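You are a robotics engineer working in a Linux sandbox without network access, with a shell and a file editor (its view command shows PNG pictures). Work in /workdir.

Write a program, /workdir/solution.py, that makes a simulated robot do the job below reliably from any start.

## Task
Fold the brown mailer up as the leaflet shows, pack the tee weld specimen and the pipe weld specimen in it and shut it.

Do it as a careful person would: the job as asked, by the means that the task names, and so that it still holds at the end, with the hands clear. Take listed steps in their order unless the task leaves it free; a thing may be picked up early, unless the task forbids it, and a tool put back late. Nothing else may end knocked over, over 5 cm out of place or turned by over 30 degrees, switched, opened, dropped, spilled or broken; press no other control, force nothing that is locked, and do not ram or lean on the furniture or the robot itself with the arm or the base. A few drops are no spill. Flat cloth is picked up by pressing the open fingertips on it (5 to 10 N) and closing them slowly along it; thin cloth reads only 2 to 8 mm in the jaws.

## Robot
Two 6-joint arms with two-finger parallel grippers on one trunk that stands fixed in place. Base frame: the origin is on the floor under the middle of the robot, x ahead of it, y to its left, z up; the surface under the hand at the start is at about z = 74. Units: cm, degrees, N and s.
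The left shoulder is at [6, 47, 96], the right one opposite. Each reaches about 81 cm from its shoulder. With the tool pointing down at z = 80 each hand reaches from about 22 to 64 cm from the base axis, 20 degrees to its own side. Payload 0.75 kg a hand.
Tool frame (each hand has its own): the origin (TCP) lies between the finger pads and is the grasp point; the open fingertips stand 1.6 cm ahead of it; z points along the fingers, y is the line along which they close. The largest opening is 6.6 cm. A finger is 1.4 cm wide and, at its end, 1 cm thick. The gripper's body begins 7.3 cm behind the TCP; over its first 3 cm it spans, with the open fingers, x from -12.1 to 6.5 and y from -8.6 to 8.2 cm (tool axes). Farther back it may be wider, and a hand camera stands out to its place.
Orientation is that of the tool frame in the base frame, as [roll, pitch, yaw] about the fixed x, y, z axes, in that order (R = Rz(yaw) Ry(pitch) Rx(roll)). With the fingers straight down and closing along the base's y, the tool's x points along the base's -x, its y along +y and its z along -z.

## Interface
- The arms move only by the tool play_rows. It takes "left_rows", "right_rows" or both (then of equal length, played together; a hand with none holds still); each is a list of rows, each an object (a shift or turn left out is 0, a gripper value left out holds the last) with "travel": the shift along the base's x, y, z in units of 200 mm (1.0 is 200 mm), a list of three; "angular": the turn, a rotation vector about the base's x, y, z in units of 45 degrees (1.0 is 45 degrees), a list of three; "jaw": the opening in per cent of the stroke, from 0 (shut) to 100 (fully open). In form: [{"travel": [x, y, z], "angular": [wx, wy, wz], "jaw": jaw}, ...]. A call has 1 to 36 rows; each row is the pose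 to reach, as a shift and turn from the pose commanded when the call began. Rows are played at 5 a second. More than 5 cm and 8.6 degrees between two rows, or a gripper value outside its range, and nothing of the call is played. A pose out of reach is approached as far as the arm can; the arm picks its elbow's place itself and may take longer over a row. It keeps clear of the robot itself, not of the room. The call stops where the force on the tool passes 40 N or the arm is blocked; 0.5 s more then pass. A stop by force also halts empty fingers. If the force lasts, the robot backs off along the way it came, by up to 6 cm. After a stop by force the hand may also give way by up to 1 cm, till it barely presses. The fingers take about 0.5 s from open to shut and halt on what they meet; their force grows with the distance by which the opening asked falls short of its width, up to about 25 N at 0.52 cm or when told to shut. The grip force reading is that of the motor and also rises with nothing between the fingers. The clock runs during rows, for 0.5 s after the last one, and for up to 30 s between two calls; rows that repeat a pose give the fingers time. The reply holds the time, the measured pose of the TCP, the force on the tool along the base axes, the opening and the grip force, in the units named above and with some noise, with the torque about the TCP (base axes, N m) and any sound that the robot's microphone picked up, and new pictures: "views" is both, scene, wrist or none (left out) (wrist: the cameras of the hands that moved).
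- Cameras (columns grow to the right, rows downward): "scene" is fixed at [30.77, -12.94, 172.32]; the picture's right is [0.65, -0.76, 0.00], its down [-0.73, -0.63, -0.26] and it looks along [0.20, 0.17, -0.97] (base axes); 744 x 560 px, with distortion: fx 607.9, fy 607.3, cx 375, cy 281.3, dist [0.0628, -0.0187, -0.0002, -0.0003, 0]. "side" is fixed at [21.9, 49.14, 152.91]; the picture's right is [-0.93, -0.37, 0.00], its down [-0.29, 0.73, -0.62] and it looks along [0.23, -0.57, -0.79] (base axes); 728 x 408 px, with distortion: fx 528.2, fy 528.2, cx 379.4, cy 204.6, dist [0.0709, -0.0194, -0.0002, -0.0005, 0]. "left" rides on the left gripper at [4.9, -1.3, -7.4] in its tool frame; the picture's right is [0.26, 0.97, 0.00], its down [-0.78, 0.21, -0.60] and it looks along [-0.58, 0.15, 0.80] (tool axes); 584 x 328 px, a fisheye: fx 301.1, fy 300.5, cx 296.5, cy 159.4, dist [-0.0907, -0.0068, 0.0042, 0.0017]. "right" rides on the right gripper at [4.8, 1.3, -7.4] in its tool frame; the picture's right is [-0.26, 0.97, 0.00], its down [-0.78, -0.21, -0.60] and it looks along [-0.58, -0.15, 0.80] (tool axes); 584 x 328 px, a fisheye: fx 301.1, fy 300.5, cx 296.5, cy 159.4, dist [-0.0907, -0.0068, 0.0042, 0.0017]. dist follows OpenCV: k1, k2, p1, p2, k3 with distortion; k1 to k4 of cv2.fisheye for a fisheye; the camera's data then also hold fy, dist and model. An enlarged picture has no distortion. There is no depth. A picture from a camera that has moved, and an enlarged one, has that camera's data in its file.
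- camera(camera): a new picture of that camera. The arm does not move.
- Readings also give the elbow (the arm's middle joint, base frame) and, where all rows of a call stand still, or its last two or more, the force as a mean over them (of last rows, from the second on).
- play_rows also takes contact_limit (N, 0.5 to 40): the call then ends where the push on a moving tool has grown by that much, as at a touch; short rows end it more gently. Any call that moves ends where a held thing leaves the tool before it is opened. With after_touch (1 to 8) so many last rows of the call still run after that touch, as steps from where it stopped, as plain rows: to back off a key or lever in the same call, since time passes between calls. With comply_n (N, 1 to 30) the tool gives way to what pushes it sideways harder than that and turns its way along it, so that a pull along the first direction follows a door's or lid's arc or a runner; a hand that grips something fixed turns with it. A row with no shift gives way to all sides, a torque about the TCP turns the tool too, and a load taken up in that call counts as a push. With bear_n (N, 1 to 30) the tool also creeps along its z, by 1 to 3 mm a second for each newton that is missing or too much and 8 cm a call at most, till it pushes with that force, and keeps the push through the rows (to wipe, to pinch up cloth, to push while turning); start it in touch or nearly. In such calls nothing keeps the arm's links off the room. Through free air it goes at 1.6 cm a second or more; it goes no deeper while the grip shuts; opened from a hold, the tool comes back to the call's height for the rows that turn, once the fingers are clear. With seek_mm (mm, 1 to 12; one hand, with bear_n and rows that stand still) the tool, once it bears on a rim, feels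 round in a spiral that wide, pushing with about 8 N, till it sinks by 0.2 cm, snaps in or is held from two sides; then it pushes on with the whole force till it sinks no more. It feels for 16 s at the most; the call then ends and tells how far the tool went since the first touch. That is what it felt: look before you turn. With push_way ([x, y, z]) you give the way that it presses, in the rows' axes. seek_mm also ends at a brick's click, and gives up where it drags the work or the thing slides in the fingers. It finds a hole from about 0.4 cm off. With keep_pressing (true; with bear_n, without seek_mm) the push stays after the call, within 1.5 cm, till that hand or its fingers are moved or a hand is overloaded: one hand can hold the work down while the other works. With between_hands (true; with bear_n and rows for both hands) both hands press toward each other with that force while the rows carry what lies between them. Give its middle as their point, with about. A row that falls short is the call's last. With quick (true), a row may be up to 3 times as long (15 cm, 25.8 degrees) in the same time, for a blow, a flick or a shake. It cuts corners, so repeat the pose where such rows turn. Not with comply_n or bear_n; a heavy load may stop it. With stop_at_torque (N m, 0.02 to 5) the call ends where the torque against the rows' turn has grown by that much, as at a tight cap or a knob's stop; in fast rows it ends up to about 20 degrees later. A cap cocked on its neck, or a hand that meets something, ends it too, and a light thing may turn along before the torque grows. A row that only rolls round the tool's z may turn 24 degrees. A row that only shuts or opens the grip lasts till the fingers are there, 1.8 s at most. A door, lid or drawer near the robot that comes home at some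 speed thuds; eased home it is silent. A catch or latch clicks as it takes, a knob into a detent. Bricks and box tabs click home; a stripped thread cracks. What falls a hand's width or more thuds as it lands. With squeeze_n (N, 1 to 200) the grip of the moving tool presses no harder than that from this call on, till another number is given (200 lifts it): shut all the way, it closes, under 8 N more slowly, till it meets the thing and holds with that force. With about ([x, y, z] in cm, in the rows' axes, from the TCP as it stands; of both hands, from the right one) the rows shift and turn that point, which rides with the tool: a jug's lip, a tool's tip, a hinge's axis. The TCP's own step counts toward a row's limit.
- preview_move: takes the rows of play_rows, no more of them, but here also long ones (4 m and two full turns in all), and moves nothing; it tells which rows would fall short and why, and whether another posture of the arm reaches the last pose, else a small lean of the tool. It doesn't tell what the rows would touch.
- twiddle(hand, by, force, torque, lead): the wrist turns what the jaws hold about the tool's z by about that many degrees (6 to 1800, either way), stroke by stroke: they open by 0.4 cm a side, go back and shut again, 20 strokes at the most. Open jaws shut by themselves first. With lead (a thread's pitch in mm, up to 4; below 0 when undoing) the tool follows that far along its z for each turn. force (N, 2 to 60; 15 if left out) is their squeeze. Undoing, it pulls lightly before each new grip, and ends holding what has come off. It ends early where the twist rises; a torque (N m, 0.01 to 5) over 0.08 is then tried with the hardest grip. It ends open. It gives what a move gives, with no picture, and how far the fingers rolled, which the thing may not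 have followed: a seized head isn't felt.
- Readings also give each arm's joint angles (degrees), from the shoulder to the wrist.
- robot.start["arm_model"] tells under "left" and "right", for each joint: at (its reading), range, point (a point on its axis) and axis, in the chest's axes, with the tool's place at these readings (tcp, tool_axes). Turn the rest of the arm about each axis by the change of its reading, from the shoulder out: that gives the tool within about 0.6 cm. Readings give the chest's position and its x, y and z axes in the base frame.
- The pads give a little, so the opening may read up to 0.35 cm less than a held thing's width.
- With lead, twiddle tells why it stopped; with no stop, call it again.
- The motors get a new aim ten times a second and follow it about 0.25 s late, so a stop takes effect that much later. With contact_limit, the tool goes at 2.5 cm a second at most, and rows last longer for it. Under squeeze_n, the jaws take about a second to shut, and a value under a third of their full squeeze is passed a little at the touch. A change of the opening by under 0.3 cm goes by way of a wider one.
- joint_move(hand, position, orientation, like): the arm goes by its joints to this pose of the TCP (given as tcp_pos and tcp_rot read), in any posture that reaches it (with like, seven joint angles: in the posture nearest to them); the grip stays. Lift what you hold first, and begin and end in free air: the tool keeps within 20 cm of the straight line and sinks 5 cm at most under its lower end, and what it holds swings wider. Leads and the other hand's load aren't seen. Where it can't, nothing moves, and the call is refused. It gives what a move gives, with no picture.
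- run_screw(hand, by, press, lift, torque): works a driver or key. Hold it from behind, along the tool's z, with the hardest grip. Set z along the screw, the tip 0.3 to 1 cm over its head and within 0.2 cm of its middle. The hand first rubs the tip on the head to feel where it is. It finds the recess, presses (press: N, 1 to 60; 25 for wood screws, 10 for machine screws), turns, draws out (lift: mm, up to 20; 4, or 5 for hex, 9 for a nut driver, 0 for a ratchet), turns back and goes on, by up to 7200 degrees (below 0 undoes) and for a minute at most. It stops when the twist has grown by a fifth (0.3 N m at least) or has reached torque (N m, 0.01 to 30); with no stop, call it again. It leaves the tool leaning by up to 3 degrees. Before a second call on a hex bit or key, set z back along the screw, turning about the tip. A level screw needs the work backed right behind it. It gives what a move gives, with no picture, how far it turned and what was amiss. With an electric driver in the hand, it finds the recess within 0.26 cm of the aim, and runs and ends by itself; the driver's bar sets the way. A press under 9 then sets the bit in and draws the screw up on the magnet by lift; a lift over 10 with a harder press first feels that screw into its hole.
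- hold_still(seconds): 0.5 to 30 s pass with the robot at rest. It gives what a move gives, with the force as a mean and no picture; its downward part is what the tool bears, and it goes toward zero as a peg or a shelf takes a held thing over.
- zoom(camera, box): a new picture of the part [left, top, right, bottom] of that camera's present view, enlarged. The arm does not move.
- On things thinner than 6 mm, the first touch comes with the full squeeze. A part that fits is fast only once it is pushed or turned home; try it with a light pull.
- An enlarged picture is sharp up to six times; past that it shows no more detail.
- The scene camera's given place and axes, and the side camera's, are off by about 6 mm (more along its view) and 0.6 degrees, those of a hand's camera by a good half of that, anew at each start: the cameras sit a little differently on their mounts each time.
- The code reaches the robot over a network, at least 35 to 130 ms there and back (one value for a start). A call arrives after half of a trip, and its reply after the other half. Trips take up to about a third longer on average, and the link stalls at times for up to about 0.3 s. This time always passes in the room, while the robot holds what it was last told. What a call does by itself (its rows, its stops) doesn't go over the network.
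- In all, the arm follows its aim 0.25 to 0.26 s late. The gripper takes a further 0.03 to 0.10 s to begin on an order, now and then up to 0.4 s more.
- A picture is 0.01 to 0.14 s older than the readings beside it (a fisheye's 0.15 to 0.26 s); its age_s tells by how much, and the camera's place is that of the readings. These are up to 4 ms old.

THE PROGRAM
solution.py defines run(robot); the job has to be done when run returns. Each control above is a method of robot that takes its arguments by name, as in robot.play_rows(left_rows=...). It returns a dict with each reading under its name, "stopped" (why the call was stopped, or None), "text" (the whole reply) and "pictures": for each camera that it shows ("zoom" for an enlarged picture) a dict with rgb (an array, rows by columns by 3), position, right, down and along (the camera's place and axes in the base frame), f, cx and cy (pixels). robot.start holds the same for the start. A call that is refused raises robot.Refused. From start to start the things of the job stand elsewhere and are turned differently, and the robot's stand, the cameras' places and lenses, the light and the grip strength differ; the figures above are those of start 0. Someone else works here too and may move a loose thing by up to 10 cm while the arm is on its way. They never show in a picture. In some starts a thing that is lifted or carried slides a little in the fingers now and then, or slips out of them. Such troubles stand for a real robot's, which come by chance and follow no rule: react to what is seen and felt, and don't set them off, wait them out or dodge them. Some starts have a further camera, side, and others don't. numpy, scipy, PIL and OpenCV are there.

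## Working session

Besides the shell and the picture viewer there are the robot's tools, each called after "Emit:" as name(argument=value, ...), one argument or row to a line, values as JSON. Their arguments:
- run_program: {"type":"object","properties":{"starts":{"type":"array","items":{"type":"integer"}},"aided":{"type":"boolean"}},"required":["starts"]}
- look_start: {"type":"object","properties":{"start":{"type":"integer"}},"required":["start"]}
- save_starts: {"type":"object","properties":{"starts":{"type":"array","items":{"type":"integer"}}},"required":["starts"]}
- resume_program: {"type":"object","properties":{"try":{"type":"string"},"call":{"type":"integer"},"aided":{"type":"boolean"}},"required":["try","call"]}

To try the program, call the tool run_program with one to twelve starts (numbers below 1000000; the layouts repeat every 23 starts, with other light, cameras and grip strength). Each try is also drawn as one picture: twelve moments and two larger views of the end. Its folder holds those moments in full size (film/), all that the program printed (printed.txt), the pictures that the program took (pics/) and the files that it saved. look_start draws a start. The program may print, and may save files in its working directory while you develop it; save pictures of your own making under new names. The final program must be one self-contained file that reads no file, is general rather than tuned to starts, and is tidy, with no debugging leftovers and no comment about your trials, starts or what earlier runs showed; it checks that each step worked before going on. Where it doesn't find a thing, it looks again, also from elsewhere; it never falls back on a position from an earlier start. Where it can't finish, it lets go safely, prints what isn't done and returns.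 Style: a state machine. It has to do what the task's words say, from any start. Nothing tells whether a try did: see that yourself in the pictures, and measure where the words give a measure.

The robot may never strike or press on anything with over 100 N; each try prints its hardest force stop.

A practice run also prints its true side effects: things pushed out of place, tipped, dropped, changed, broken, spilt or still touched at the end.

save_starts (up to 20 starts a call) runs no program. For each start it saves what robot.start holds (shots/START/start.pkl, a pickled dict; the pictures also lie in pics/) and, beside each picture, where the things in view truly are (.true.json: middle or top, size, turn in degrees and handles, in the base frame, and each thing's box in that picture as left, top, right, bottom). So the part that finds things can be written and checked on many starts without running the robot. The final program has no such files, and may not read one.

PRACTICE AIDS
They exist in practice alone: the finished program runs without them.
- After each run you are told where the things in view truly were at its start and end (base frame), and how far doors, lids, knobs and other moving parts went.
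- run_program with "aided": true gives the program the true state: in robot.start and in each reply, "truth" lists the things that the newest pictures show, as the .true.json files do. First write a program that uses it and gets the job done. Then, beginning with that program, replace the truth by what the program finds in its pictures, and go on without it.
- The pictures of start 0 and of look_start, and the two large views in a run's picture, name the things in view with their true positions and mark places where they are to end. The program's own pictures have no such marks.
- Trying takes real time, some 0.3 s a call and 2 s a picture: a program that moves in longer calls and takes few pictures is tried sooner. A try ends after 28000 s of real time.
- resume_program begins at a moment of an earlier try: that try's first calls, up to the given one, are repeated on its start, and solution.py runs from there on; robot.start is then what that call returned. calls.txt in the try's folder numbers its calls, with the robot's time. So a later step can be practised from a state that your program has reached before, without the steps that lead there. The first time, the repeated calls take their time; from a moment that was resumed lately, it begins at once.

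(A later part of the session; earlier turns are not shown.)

View /workdir/w/m0.png

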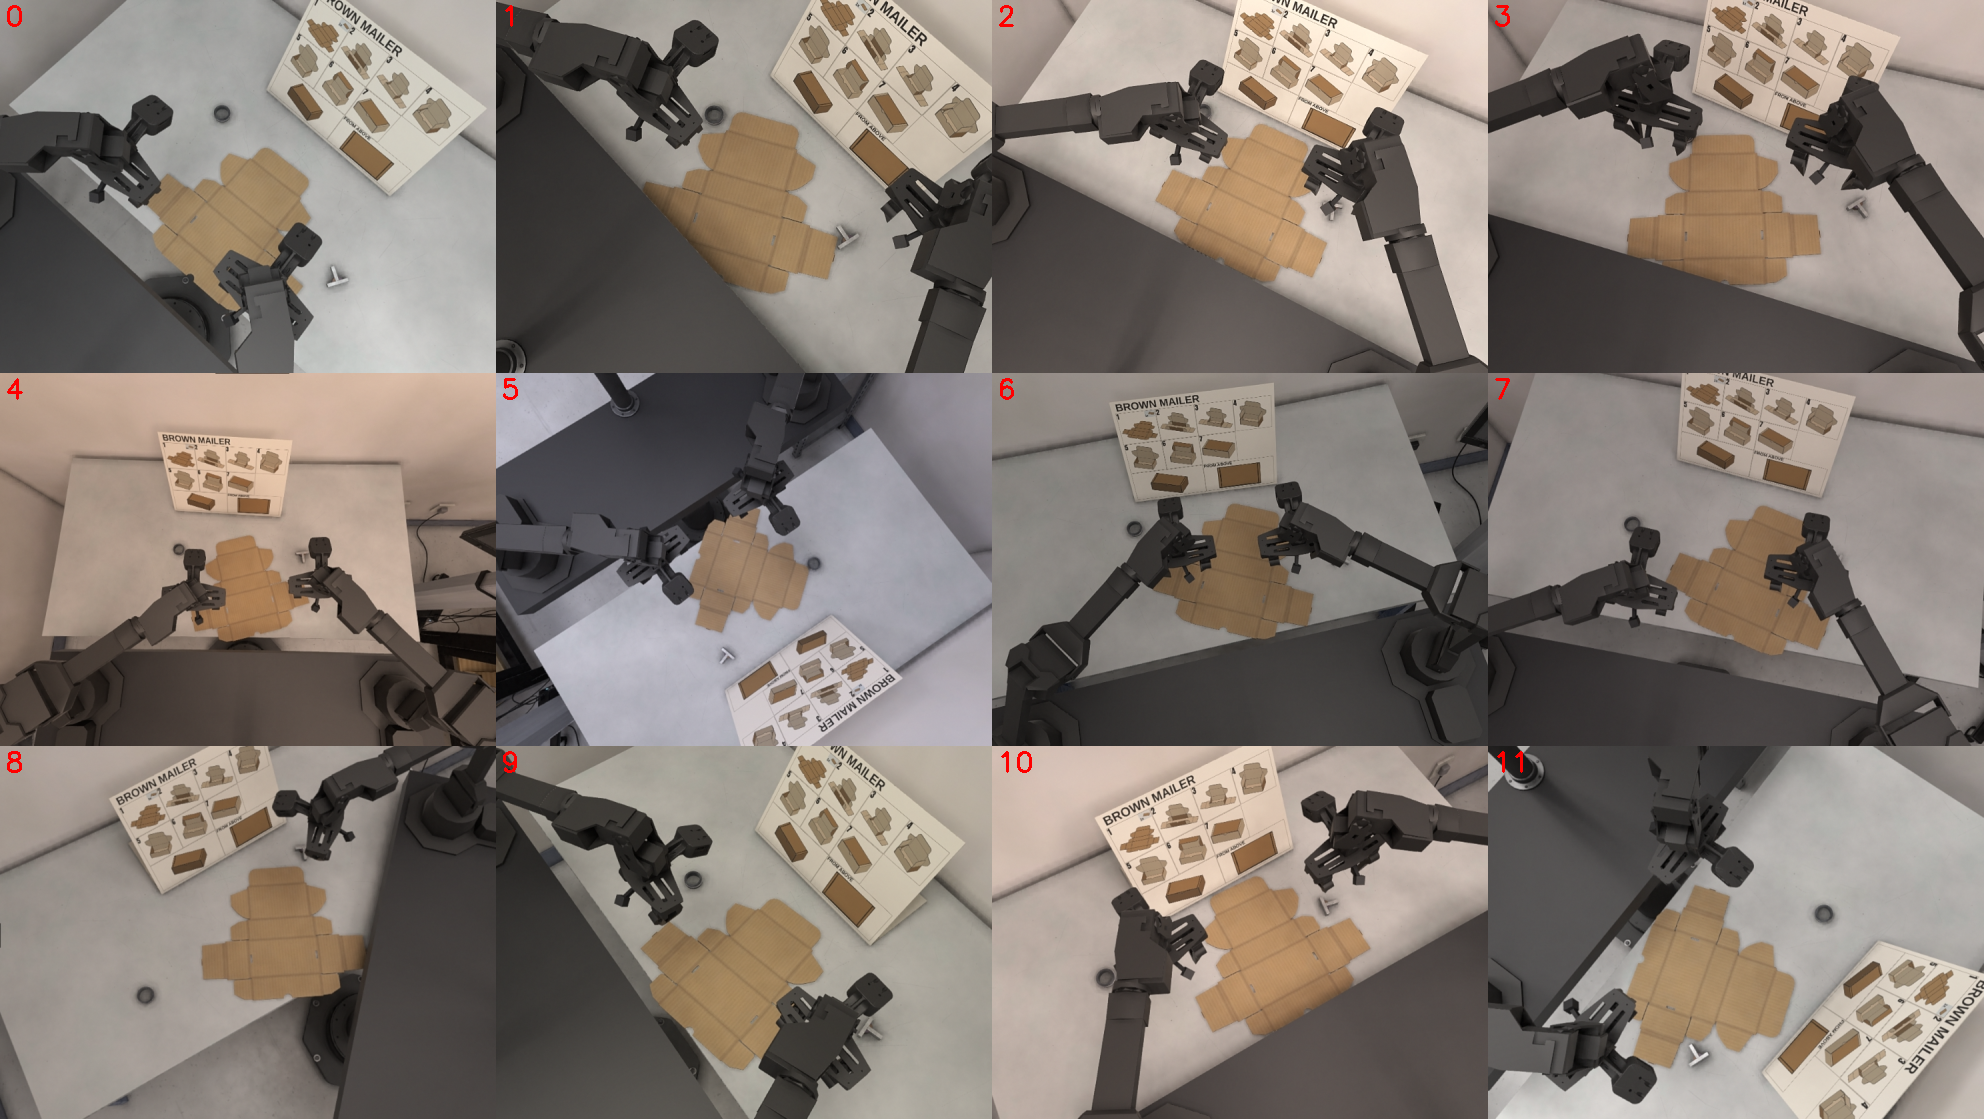

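View /workdir/w/m1.png

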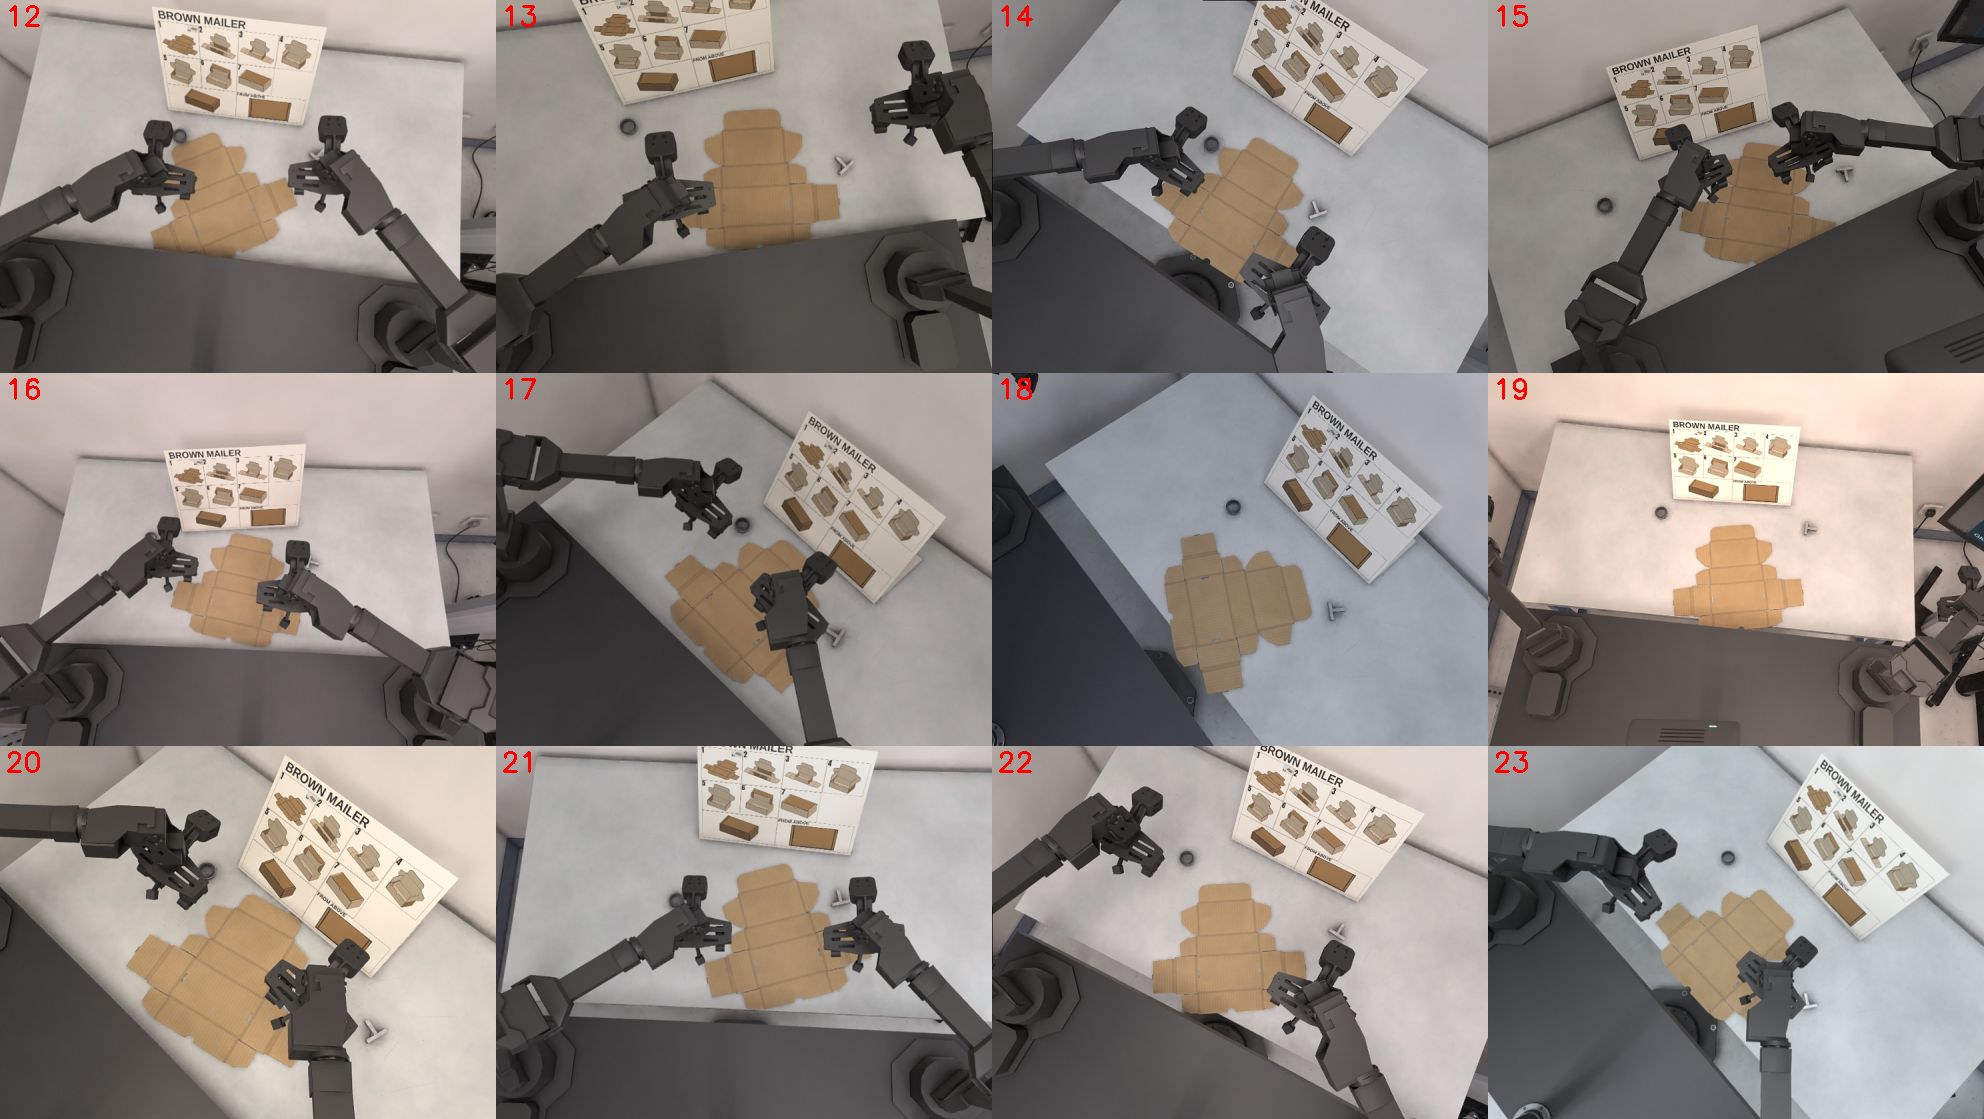

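```bash
cd /workdir; cat > solution.py <<'E'
import numpy as np, cv2, json
def run(robot):
    def sv(n,r,k='zoom'):
        cv2.imwrite(n+'.png',r['pictures'][k]['rgb'][:,:,::-1])
    r=robot.camera(camera='scene')
    print(r['text'])
    print(json.dumps(r.get('truth')))
    for i,b in enumerate([[400,30,560,180],[500,80,680,230],[410,120,620,300],[230,230,500,490],[230,230,380,370],[350,240,500,390],[240,360,400,490],[460,330,560,400],[330,160,400,240]]):
        r=robot.zoom(camera='scene',box=b); sv(f'z{i}',r)
        print({k:v for k,v in r['pictures']['zoom'].items() if k!='rgb'}, r['pictures']['zoom']['rgb'].shape)
    print(r['text'])
E
```

```text
(no output)
```

Emit:
run_program(
  starts=[18],
  aided=true,
)

```text
start 18: the program ran to its end; ended at 2 s after 10 calls; force stops 0; side effects: none; picture: runs/003_start18/film.png
truly, at the start (base frame, cm): brown mailer middle [37.6, -4.7, 74.1], turned -118.0 degrees; tee weld specimen middle [63.3, -26.2, 74.8], turned -124.0 degrees; brown mailer inside top [38.0, -4.9, 74.3], turned -118.0 degrees; pipe weld specimen middle [61.0, 14.7, 74.8], turned -105.0 degrees; monitor power key middle [54.2, -74.4, 102.2], slid to -0.0 (shut 0.0, open 0.2); screen lift column middle [46.3, -104.7, 93.3], slid to -0.0 (shut -5.0, open 15.0); teaching monitor middle [37.7, -101.5, 121.9], turned to 0.0 degrees (shut -8.0, open 3.0); short square tube offcut middle [-8.0, 71.0, 106.1], turned 180.0 degrees
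truly, at the end (base frame, cm): brown mailer middle [37.6, -4.7, 74.1], turned -118.0 degrees; tee weld specimen middle [63.3, -26.2, 74.8], turned -124.0 degrees; brown mailer inside top [38.0, -4.9, 74.3], turned -118.0 degrees; pipe weld specimen middle [61.0, 14.7, 74.8], turned -105.0 degrees; monitor power key middle [54.2, -74.4, 102.2], slid to -0.0 (shut 0.0, open 0.2); screen lift column middle [46.3, -104.7, 93.3], slid to -0.0 (shut -5.0, open 15.0); teaching monitor middle [37.7, -101.5, 121.9], turned to 0.0 degrees (shut -8.0, open 3.0); short square tube offcut middle [-8.0, 71.0, 106.1], turned 180.0 degrees
truly, parts that move: monitor power key slides from 0 (shut) to 2 (open) mm: -0 at the start, -0 to -0 on the way, -0 at the end; screen lift column slides from -50 (shut) to 150 (open) mm: -0 at the start, -0 to -0 on the way, -0 at the end; teaching monitor turns from -8 (shut) to 3 (open) degrees: 0 at the start, 0 to 0 on the way, 0 at the end
0.5, -103.0, 121.4], "now": 0.0, "shut_open": [-8.0, 3.0]}, {"name": "short square tube offcut", "centre": [-8.0, 71.0, 106.1], "size": [4.0, 4.0, 6.0], "yaw": 180.0, "tilt": 0, "foot_top_z": [103.1, 109.1]}]
{'position': array([ 21.66, -36.66, 202.34]), 'right': array([ 0.7816, -0.6238,  0.    ]), 'down': array([-0.5804, -0.7271, -0.3667]), 'along': array([ 0.2288,  0.2866, -0.9303]), 'f': 2831.0, 'cx': -24.2, 'cy': 947.0, 'age_s': 0.052} (564, 744, 3)
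{'position': array([ 21.66, -36.66, 202.34]), 'right': array([ 0.7816, -0.6238,  0.    ]), 'down': array([-0.5804, -0.7271, -0.3667]), 'along': array([ 0.2288,  0.2866, -0.9303]), 'f': 2820.3, 'cx': -433.4, 'cy': 756.3, 'age_s': 0.052} (564, 744, 3)
{'position': array([ 21.66, -36.66, 202.34]), 'right': array([ 0.7816, -0.6238,  0.    ]), 'down': array([-0.5804, -0.7271, -0.3667]), 'along': array([ 0.2288,  0.2866, -0.9303]), 'f': 2345.2, 'cx': -65.3, 'cy': 505.5, 'age_s': 0.032} (564, 744, 3)
{'position': array([ 21.66, -36.66, 202.34]), 'right': array([ 0.7816, -0.6238,  0.    ]), 'down': array([-0.5804, -0.7271, -0.3667]), 'along': array([ 0.2288,  0.2866, -0.9303]), 'f': 1625.4, 'cx': 393.5, 'cy': 111.6, 'age_s': 0.052} (564, 744, 3)
{'position': array([ 21.66, -36.66, 202.34]), 'right': array([ 0.7816, -0.6238,  0.    ]), 'down': array([-0.5804, -0.7271, -0.3667]), 'along': array([ 0.2288,  0.2866, -0.9303]), 'f': 3009.5, 'cx': 653.3, 'cy': 206.7, 'age_s': 0.022} (564, 744, 3)
{'position': array([ 21.66, -36.66, 202.34]), 'right': array([ 0.7816, -0.6238,  0.    ]), 'down': array([-0.5804, -0.7271, -0.3667]), 'along': array([ 0.2288,  0.2866, -0.9303]), 'f': 2809.7, 'cx': 184.1, 'cy': 155.5, 'age_s': 0.025} (564, 744, 3)
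{'position': array([ 21.66, -36.66, 202.34]), 'right': array([ 0.7816, -0.6238,  0.    ]), 'down': array([-0.5804, -0.7271, -0.3667]), 'along': array([ 0.2288,  0.2866, -0.9303]), 'f': 3258.0, 'cx': 611.0, 'cy': -343.1, 'age_s': 0.029} (564, 744, 3)
{'position': array([ 21.66, -36.66, 202.34]), 'right': array([ 0.7816, -0.6238,  0.    ]), 'down': array([-0.5804, -0.7271, -0.3667]), 'along': array([ 0.2288,  0.2866, -0.9303]), 'f': 5584.0, 'cx': -634.2, 'cy': -343.0, 'age_s': 0.029} (564, 744, 3)
{'position': array([ 21.66, -36.66, 202.34]), 'right': array([ 0.7816, -0.6238,  0.    ]), 'down': array([-0.5804, -0.7271, -0.3667]), 'along': array([ 0.2288,  0.2866, -0.9303]), 'f': 5274.9, 'cx': 442.5, 'cy': 856.5, 'age_s': 0.042} (564, 744, 3)
7.06 times; it has an f, cx and cy of its own
```

```bash
cd /workdir; ls runs/003_start18 runs/003_start18/*; head -c 9000 runs/003_start18/printed.txt
```

```text
runs/003_start18/calls.txt
runs/003_start18/film.png
runs/003_start18/printed.txt
runs/003_start18/solution.py
runs/003_start18/z0.png
runs/003_start18/z1.png
runs/003_start18/z2.png
runs/003_start18/z3.png
runs/003_start18/z4.png
runs/003_start18/z5.png
runs/003_start18/z6.png
runs/003_start18/z7.png
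runs/003_start18/z8.png

runs/003_start18:
calls.txt
film
film.png
pics
printed.txt
solution.py
z0.png
z1.png
z2.png
z3.png
z4.png
z5.png
z6.png
z7.png
z8.png

runs/003_start18/film:
00_0s.png
01_0s.png
02_0s.png
03_0s.png
04_0s.png
05_0s.png
06_0s.png
07_0s.png
08_0s.png
09_2s.png
10_2s.png
11_2s.png

runs/003_start18/pics:
000_left.json
000_left.png
000_right.json
000_right.png
000_scene.json
000_scene.png
000_side.json
000_side.png
001_scene.json
001_scene.png
002_zoom.json
002_zoom.png
003_zoom.json
003_zoom.png
004_zoom.json
004_zoom.png
005_zoom.json
005_zoom.png
006_zoom.json
006_zoom.png
007_zoom.json
007_zoom.png
008_zoom.json
008_zoom.png
009_zoom.json
009_zoom.png
010_zoom.json
010_zoom.png
taken
[{"name": "brown mailer", "centre": [37.6, -4.7, 74.1], "size": [18.6, 10.3, 0.3], "yaw": -118.0, "tilt": 0, "foot_top_z": [74.0, 74.3]}, {"name": "tee weld specimen", "centre": [63.3, -26.2, 74.8], "size": [5.0, 4.2, 1.6], "yaw": -124.0, "tilt": 0, "foot_top_z": [74.0, 75.6]}, {"name": "brown mailer inside", "top": [38.0, -4.9, 74.3], "size": [14.2, 7.6], "yaw": -118.0}, {"name": "pipe weld specimen", "centre": [61.0, 14.7, 74.8], "size": [4.2, 4.2, 1.6], "yaw": -105.0, "tilt": 0, "foot_top_z": [74.0, 75.6]}, {"name": "monitor power key", "centre": [54.2, -74.4, 102.2], "handles": [[54.1, -74.3, 102.2]], "moves": "slides", "axis": [0.84, -0.53, 0.1], "now": -0.0, "shut_open": [0.0, 0.2]}, {"name": "screen lift column", "centre": [46.3, -104.7, 93.3], "handles": [[49.6, -106.9, 114.3]], "moves": "slides", "axis": [0.0, 0.0, 1.0], "now": -0.0, "shut_open": [-5.0, 15.0]}, {"name": "teaching monitor", "centre": [37.7, -101.5, 121.9], "handles": [[55.9, -70.2, 124.5]], "moves": "turns", "axis": [-0.54, -0.84, 0.0], "pivot": [40.5, -103.0, 121.4], "now": 0.0, "shut_open":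 [-8.0, 3.0]}, {"name": "short square tube offcut", "centre": [-8.0, 71.0, 106.1], "size": [4.0, 4.0, 6.0], "yaw": 180.0, "tilt": 0, "foot_top_z": [103.1, 109.1]}]
{'position': array([ 21.66, -36.66, 202.34]), 'right': array([ 0.7816, -0.6238,  0.    ]), 'down': array([-0.5804, -0.7271, -0.3667]), 'along': array([ 0.2288,  0.2866, -0.9303]), 'f': 2831.0, 'cx': -24.2, 'cy': 947.0, 'age_s': 0.052} (564, 744, 3)
{'position': array([ 21.66, -36.66, 202.34]), 'right': array([ 0.7816, -0.6238,  0.    ]), 'down': array([-0.5804, -0.7271, -0.3667]), 'along': array([ 0.2288,  0.2866, -0.9303]), 'f': 2820.3, 'cx': -433.4, 'cy': 756.3, 'age_s': 0.052} (564, 744, 3)
{'position': array([ 21.66, -36.66, 202.34]), 'right': array([ 0.7816, -0.6238,  0.    ]), 'down': array([-0.5804, -0.7271, -0.3667]), 'along': array([ 0.2288,  0.2866, -0.9303]), 'f': 2345.2, 'cx': -65.3, 'cy': 505.5, 'age_s': 0.032} (564, 744, 3)
{'position': array([ 21.66, -36.66, 202.34]), 'right': array([ 0.7816, -0.6238,  0.    ]), 'down': array([-0.5804, -0.7271, -0.3667]), 'along': array([ 0.2288,  0.2866, -0.9303]), 'f': 1625.4, 'cx': 393.5, 'cy': 111.6, 'age_s': 0.052} (564, 744, 3)
{'position': array([ 21.66, -36.66, 202.34]), 'right': array([ 0.7816, -0.6238,  0.    ]), 'down': array([-0.5804, -0.7271, -0.3667]), 'along': array([ 0.2288,  0.2866, -0.9303]), 'f': 3009.5, 'cx': 653.3, 'cy': 206.7, 'age_s': 0.022} (564, 744, 3)
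{'position': array([ 21.66, -36.66, 202.34]), 'right': array([ 0.7816, -0.6238,  0.    ]), 'down': array([-0.5804, -0.7271, -0.3667]), 'along': array([ 0.2288,  0.2866, -0.9303]), 'f': 2809.7, 'cx': 184.1, 'cy': 155.5, 'age_s': 0.025} (564, 744, 3)
{'position': array([ 21.66, -36.66, 202.34]), 'right': array([ 0.7816, -0.6238,  0.    ]), 'down': array([-0.5804, -0.7271, -0.3667]), 'along': array([ 0.2288,  0.2866, -0.9303]), 'f': 3258.0, 'cx': 611.0, 'cy': -343.1, 'age_s': 0.029} (564, 744, 3)
{'position': array([ 21.66, -36.66, 202.34]), 'right': array([ 0.7816, -0.6238,  0.    ]), 'down': array([-0.5804, -0.7271, -0.3667]), 'along': array([ 0.2288,  0.2866, -0.9303]), 'f': 5584.0, 'cx': -634.2, 'cy': -343.0, 'age_s': 0.029} (564, 744, 3)
{'position': array([ 21.66, -36.66, 202.34]), 'right': array([ 0.7816, -0.6238,  0.    ]), 'down': array([-0.5804, -0.7271, -0.3667]), 'along': array([ 0.2288,  0.2866, -0.9303]), 'f': 5274.9, 'cx': 442.5, 'cy': 856.5, 'age_s': 0.042} (564, 744, 3)
7.06 times; it has an f, cx and cy of its own
```

```bash
cd /workdir; cat > solution.py <<'E'
import numpy as np, cv2, json
def ray(p,P):
    d=np.array(P)-p['position']
    x,y,z=d@p['right'],d@p['down'],d@p['along']
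    return p['cx']+p['f']*x/z,p['cy']+p['f']*y/z
def run(robot):
    def sv(n,r,k='zoom'):
        cv2.imwrite(n+'.png',r['pictures'][k]['rgb'][:,:,::-1])
    for i,b in enumerate([[240,10,380,115],[360,10,500,115],[240,90,380,195],[360,90,500,195]]):
        r=robot.zoom(camera='scene',box=b); sv(f'z{i}',r)
E
python3 - <<'E'
import cv2,numpy as np
d='/workdir/runs/003_start18/'
cv2.imwrite('/workdir/w/a.png',np.vstack([np.hstack([cv2.imread(d+f'z{i}.png') for i in r]) for r in([3,4],[5,6])]))
E
```

```text
(no output)
```

Emit:
run_program(
  starts=[12],
)

```text
start 12: the program ran to its end; ended at 0 s after 4 calls; force stops 0; side effects: none; picture: runs/004_start12/film.png
truly, at the start (base frame, cm): brown mailer middle [28.7, 0.8, 74.1], turned -61.0 degrees; tee weld specimen middle [51.5, -25.3, 74.8], turned -125.0 degrees; brown mailer inside top [29.0, 1.0, 74.3], turned -61.0 degrees; pipe weld specimen middle [52.1, 17.7, 74.8], turned 140.0 degrees; brown mailer left back ear middle [30.2, 14.5, 74.1], turned to 0.0 degrees (shut 90.0, open 0.0); brown mailer back wall middle [35.8, 4.7, 74.1], turned to -0.0 degrees (shut 90.0, open 0.0); brown mailer left lid wing middle [37.7, 17.6, 74.1], turned to 0.0 degrees (shut 90.0, open 0.0); brown mailer left outer wall middle [22.7, 11.5, 74.1], turned to -0.0 degrees (shut 90.0, open 0.0); brown mailer lid middle [42.7, 8.6, 74.1], turned to -0.0 degrees (shut 90.0, open 0.0); brown mailer left wall top middle [21.1, 14.4, 74.1], turned to -0.0 degrees (shut 90.0, open 0.0); brown mailer right inner wall middle [37.8, -15.6, 74.1], turned to -0.0 degrees (shut 90.0, open 0.0); brown mailer left inner wall middle [19.5, 17.2, 74.1], turned to -0.0 degrees (shut 90.0, open 0.0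); brown mailer right wall top middle [36.3, -12.8, 74.1], turned to -0.0 degrees (shut 90.0, open 0.0); brown mailer right outer wall middle [34.7, -10.0, 74.1], turned to -0.0 degrees (shut 90.0, open 0.0); brown mailer left front ear middle [16.3, 6.7, 74.1], turned to -0.0 degrees (shut 90.0, open 0.0); brown mailer tuck flap middle [49.3, 12.3, 74.1], turned to -0.0 degrees (shut 90.0, open 0.0)
truly, at the end (base frame, cm): brown mailer middle [28.7, 0.8, 74.1], turned -61.0 degrees; tee weld specimen middle [51.5, -25.3, 74.8], turned -125.0 degrees; brown mailer inside top [29.0, 1.0, 74.3], turned -61.0 degrees; pipe weld specimen middle [52.1, 17.7, 74.8], turned 140.0 degrees; brown mailer left back ear middle [30.2, 14.5, 74.1], turned to 0.0 degrees (shut 90.0, open 0.0); brown mailer back wall middle [35.8, 4.7, 74.1], turned to -0.0 degrees (shut 90.0, open 0.0); brown mailer left lid wing middle [37.7, 17.6, 74.1], turned to 0.0 degrees (shut 90.0, open 0.0); brown mailer left outer wall middle [22.7, 11.5, 74.1], turned to -0.0 degrees (shut 90.0, open 0.0); brown mailer lid middle [42.7, 8.6, 74.1], turned to -0.0 degrees (shut 90.0, open 0.0); brown mailer left wall top middle [21.1, 14.4, 74.1], turned to -0.0 degrees (shut 90.0, open 0.0); brown mailer right inner wall middle [37.8, -15.6, 74.1], turned to -0.0 degrees (shut 90.0, open 0.0); brown mailer left inner wall middle [19.5, 17.2, 74.1], turned to -0.0 degrees (shut 90.0, open 0.0); brown mailer right wall top middle [36.3, -12.8, 74.1], turned to -0.0 degrees (shut 90.0, open 0.0); brown mailer right outer wall middle [34.7, -10.0, 74.1], turned to -0.0 degrees (shut 90.0, open 0.0); brown mailer left front ear middle [16.3, 6.7, 74.1], turned to -0.0 degrees (shut 90.0, open 0.0); brown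 mailer tuck flap middle [49.3, 12.3, 74.1], turned to -0.0 degrees (shut 90.0, open 0.0)
truly, parts that move: brown mailer left back ear turns from 90 (shut) to 0 (open) degrees: 0 at the start, 0 to 0 on the way, 0 at the end; brown mailer back wall turns from 90 (shut) to 0 (open) degrees: -0 at the start, -0 to -0 on the way, -0 at the end; brown mailer left lid wing turns from 90 (shut) to 0 (open) degrees: 0 at the start, 0 to 0 on the way, 0 at the end; brown mailer left outer wall turns from 90 (shut) to 0 (open) degrees: -0 at the start, -0 to -0 on the way, -0 at the end; brown mailer lid turns from 90 (shut) to 0 (open) degrees: -0 at the start, -0 to -0 on the way, -0 at the end; brown mailer left wall top turns from 90 (shut) to 0 (open) degrees: -0 at the start, -0 to -0 on the way, -0 at the end; brown mailer right inner wall turns from 90 (shut) to 0 (open) degrees: -0 at the start, -0 to -0 on the way, -0 at the end; brown mailer left inner wall turns from 90 (shut) to 0 (open) degrees: -0 at the start, -0 to -0 on the way, -0 at the end
```

View /workdir/w/a.png

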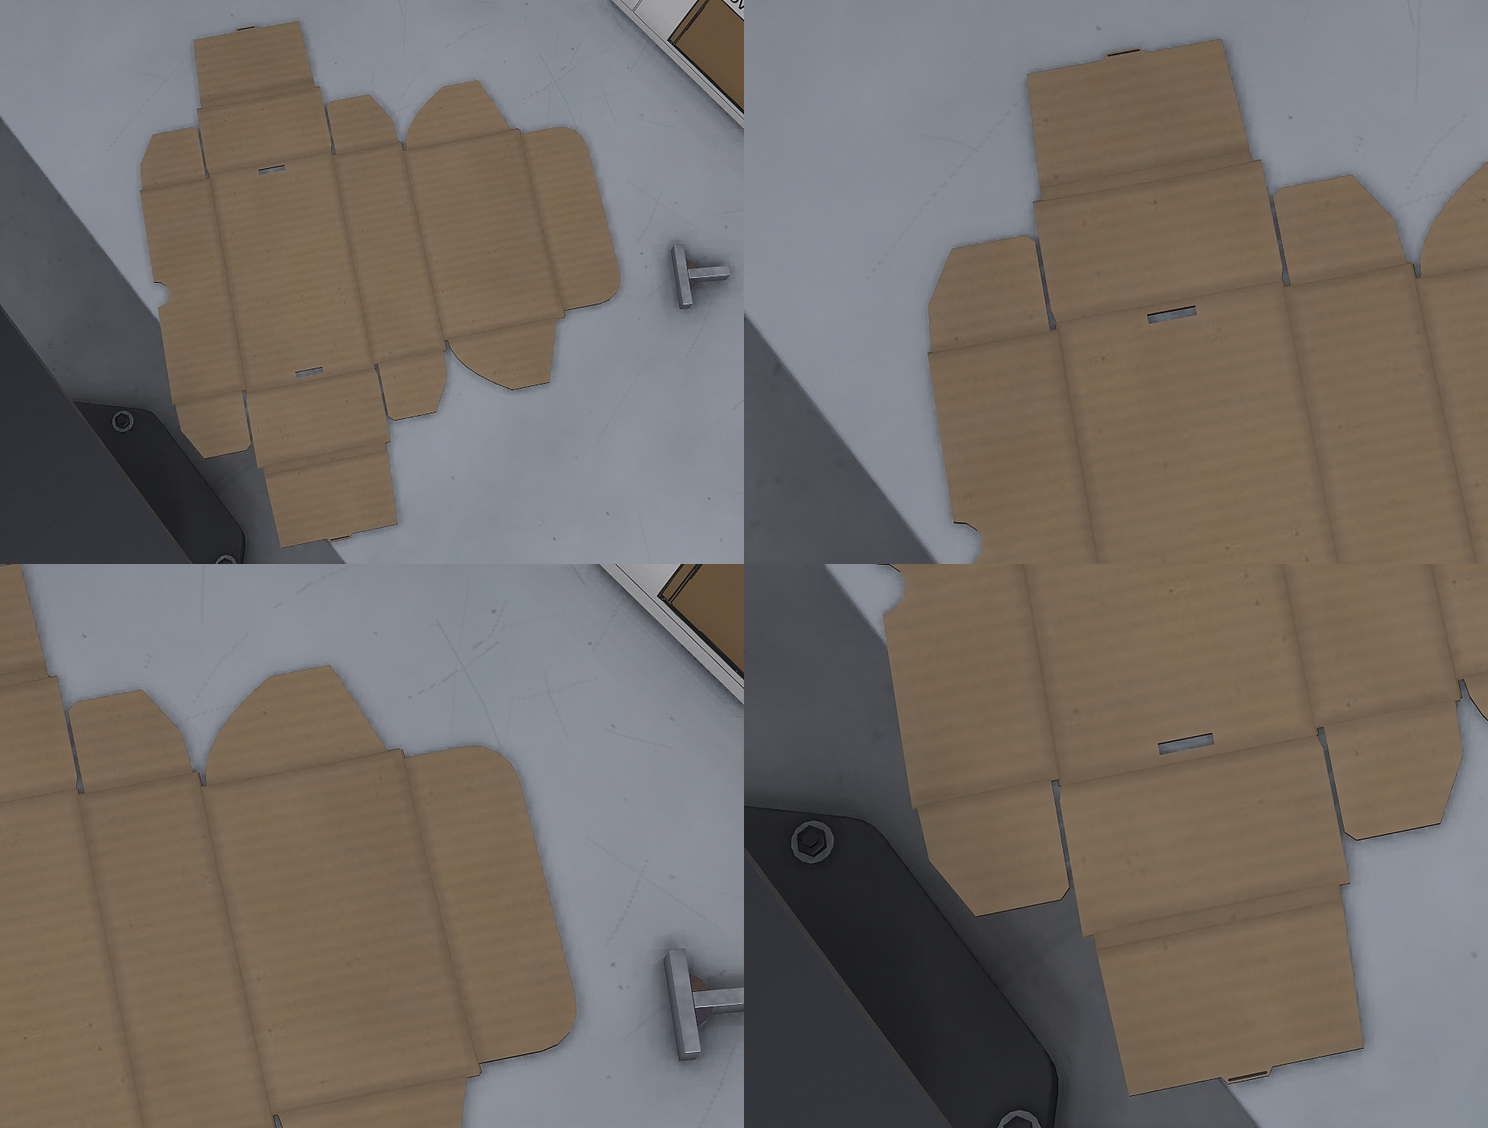

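```bash
cd /workdir; python3 - <<'E'
import cv2,numpy as np
d='/workdir/runs/004_start12/'
cv2.imwrite('/workdir/w/a.png',np.vstack([np.hstack([cv2.imread(d+f'z{i}.png') for i in r]) for r in([0,1],[2,3])]))
E
```

```text
(no output)
```

View /workdir/w/a.png

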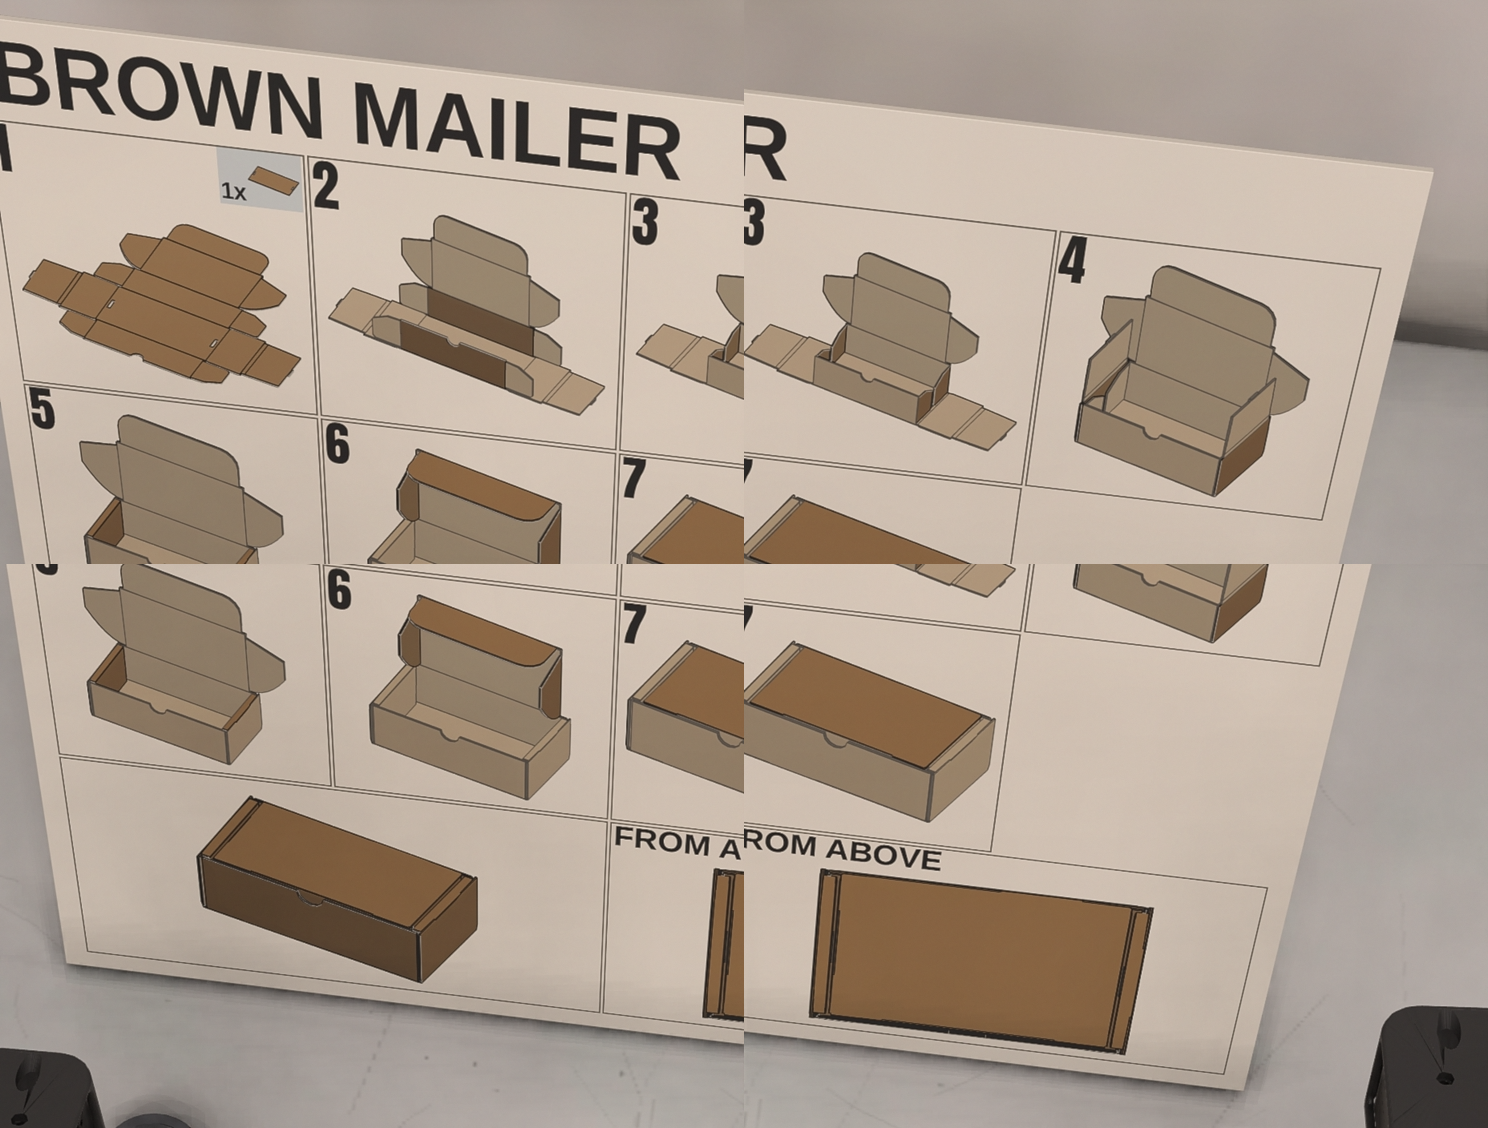

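```bash
cd /workdir; pip list 2>/dev/null; which gcc g++ cc clang; cat runs/004_start12/calls.txt; python3 - <<'E'
import json,glob,numpy as np,collections
D=collections.defaultdict(list)
for i in range(40):
    T={}
    for f in glob.glob(f'shots/{i}/pics/*.true.json'):
        for t in json.load(open(f))['things']: T[t['name']]=t
    c=np.array(T['brown mailer']['centre']); 
    ax=[t['axis'] for n,t in T.items() if 'left' in n and 'axis' in t]
    if not ax: continue
    a=np.radians(T['brown mailer']['yaw'])
    R=np.array([[np.cos(a),-np.sin(a),0],[np.sin(a),np.cos(a),0],[0,0,1]])
    for n,t in T.items():
        if 'pivot' in t and 'mailer' in n:
            D[n].append(np.r_[(np.array(t['centre'])-c)@R,(np.array(t['pivot'])-c)@R])
np.set_printoptions(precision=2,suppress=True)
for n in sorted(D): print(n,len(D[n]),np.mean(D[n],0))
E
```

```text
1 0.1 s zoom
2 0.2 s zoom
3 0.3 s zoom
4 0.4 s zoom
brown mailer back wall 34 [0.01 8.12 0.   0.01 5.14 0.  ]
brown mailer front wall 24 [-0.   -8.06  0.   -0.01 -5.15  0.  ]
brown mailer left back ear 31 [-11.22   7.96   0.    -8.98   8.17   0.  ]
brown mailer left front ear 28 [-11.24  -7.95   0.    -9.    -8.16   0.  ]
brown mailer left inner wall 32 [-18.77  -0.     0.   -15.9   -0.01   0.  ]
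brown mailer left lid wing 23 [-10.34  16.06   0.    -8.21  15.88   0.  ]
brown mailer left outer wall 33 [-12.3   -0.     0.    -9.33   0.     0.  ]
brown mailer left wall top 31 [-15.58  -0.     0.   -15.21  -0.01   0.  ]
brown mailer lid 21 [-0.02 16.05  0.   -0.   11.04  0.  ]
brown mailer right back ear 30 [11.25  7.93  0.    9.02  8.17  0.  ]
brown mailer right front ear 26 [11.24 -7.97  0.    8.98 -8.18  0.  ]
brown mailer right inner wall 35 [18.79 -0.02  0.   15.89 -0.02  0.  ]
brown mailer right lid wing 15 [10.39 16.05  0.    8.21 15.86  0.  ]
brown mailer right outer wall 33 [12.3  -0.    0.    9.35 -0.02  0.  ]
brown mailer right wall top 36 [15.58 -0.01  0.   15.24 -0.01  0.  ]
brown mailer tuck flap 7 [-0.   23.61  0.    0.   21.    0.  ]which: no gcc in (/usr/local/sbin:/usr/local/bin:/usr/sbin:/usr/bin:/sbin:/bin)
which: no g++ in (/usr/local/sbin:/usr/local/bin:/usr/sbin:/usr/bin:/sbin:/bin)
which: no cc in (/usr/local/sbin:/usr/local/bin:/usr/sbin:/usr/bin:/sbin:/bin)
which: no clang in (/usr/local/sbin:/usr/local/bin:/usr/sbin:/usr/bin:/sbin:/bin)
```

```bash
cd /workdir; mkdir -p dev; cat > dev/lib0.py <<'E'
import numpy as np, cv2, json, pickle
from scipy.spatial.transform import Rotation as Rot
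np.set_printoptions(precision=2,suppress=True,linewidth=170)
A=lambda *a: np.array(a,float)
def unit(v): v=np.asarray(v,float); return v/np.linalg.norm(v)
def eul(r): return Rot.from_euler('xyz',r,degrees=True).as_matrix()
def toeul(R): return Rot.from_matrix(R).as_euler('xyz',degrees=True)
def rv(R): return Rot.from_matrix(R).as_rotvec()
def rotm(v): return Rot.from_rotvec(v).as_matrix()
def frame(z,y):
    z=unit(z); y=np.asarray(y,float); y=unit(y-z*(y@z)); return np.c_[np.cross(y,z),y,z]
H=('left','right')
def proj(p,P):
    d=np.asarray(P,float)-p['position']
    x,y,z=d@p['right'],d@p['down'],d@p['along']
    a,b=x/z,y/z; fy=p.get('fy',p['f'])
    if p.get('model')=='fisheye':
        r=np.hypot(x,y); t=np.arctan2(r,z); k=p['dist']; td=t*(1+k[0]*t**2+k[1]*t**4+k[2]*t**6+k[3]*t**8)
        a,b=td*x/np.maximum(r,1e-9),td*y/np.maximum(r,1e-9)
    elif 'dist' in p:
        k=p['dist']; r2=a*a+b*b; s=1+k[0]*r2+k[1]*r2*r2+k[4]*r2**3
        a,b=a*s+2*k[2]*a*b+k[3]*(r2+2*a*a),b*s+k[2]*(r2+2*b*b)+2*k[3]*a*b
    return np.stack([p['cx']+p['f']*a,p['cy']+fy*b],-1)
class Bot:
    def __init__(s,robot):
        s.r=robot; s.last=robot.start; s.cams=dict(robot.start['pictures'])
        s.cmd={h:s.pose(h) for h in H}; s.jaw={h:100 for h in H}; s.n=0
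    def pose(s,h): return A(*s.last[h+'_tcp_pos']),eul(s.last[h+'_tcp_rot'])
    def force(s,h): return A(*s.last[h+'_ft_force'])
    def jm(s,h,p,R,**k):
        s.last=s.r.joint_move(hand=h,position=[float(x) for x in p],orientation=[float(x) for x in toeul(R)],**k)
        s.cmd[h]=(A(*p),R); return s.last
    def rows(s,h,ps):
        p0,R0=s.cmd[h]
        return [dict(travel=((p-p0)/20).tolist(),angular=(np.degrees(rv(R@R0.T))/45).tolist(),jaw=float(j)) for p,R,j in ps]
    def play(s,paths,**k):
        n=len(next(iter(paths.values())))
        for i in range(0,n,36):
            a={h+'_rows':s.rows(h,ps[i:i+36]) for h,ps in paths.items()}
            s.last=s.r.play_rows(**a,**k)
            for h,ps in paths.items():
                p,R,j=ps[i:i+36][-1]; s.cmd[h]=(p,R); s.jaw[h]=j
            if s.last['stopped']: print('STOP',s.last['text']); break
        return s.last
    def go(s,step=2.5,astep=7,hold=0,**t):
        k={a:t.pop(a) for a in list(t) if a not in H}
        T={};n=1
        for h,g in t.items():
            p,R,j=(list(g)+[None,None])[:3]; p0,R0=s.cmd[h]
            p=p0 if p is None else A(*p); R=R0 if R is None else R; j=s.jaw[h] if j is None else j
            w=rv(R@R0.T); T[h]=(p0,R0,p,w,j)
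            n=max(n,int(np.ceil(np.linalg.norm(p-p0)/step)),int(np.ceil(np.degrees(np.linalg.norm(w))/astep)))
        fs=[(i+1)/n for i in range(n)]+[1]*hold
        return s.play({h:[(p0+(p-p0)*f,rotm(w*f)@R0,j) for f in fs] for h,(p0,R0,p,w,j) in T.items()},**k)
    def zoom(s,cam,P,half,name=None):
        p=s.cams[cam]; c=proj(p,P); r=half*p['f']/np.linalg.norm(A(*P)-p['position'])
        hh,ww=p['rgb'].shape[:2]
        box=[max(0,c[0]-r),max(0,c[1]-r*hh/ww),min(ww,c[0]+r),min(hh,c[1]+r*hh/ww)]
        z=s.r.zoom(camera=cam,box=[int(x) for x in box]); s.z=z
        if name: cv2.imwrite(name+'.png',z['pictures']['zoom']['rgb'][:,:,::-1])
        return z['pictures']['zoom']
    def show(s,tag=''):
        o=f"{tag} t={s.last['clock']:.1f}"
        for h in H:
            p,R=s.pose(h); o+=f" |{h[0]} p{p} e{p-s.cmd[h][0]} er{np.degrees(rv(R@s.cmd[h][1].T)).round(1)} F{s.force(h)} g{s.last[h+'_finger_gap']}"
        print(o)
E
cat > dev/e1.py <<'E'
def run(robot):
    b=Bot(robot)
    P=A(38,0,108)
    cam=b.cams['scene']; al=unit(P-cam['position'])
    z=unit(np.cross(al,A(1,0,0))); z*=-np.sign(z[1])
    b.jm('right',(35,-45,100),b.cmd['right'][1])
    y=np.cross(al,z)
    for nm,yy in (('a',y),('b',al),('c',-y)):
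        R=frame(z,yy)
        try:
            print(b.jm('left',P,R)['text'])
        except robot.Refused as e:
            print('refused',e); continue
        for j in (100,0):
            b.go(left=(None,None,j),hold=3); b.show()
            b.zoom('scene',P-3*z,9,f'{nm}{j}')
            if j==0: b.zoom('scene',P-8*z,22,f'{nm}w')
    r=robot.camera(camera='left')
    robot.zoom(camera='left',box=[200,60,400,200])
    print(b.last['text'])
E
cat dev/lib0.py dev/e1.py > solution.py
```

```text
(no output)
```

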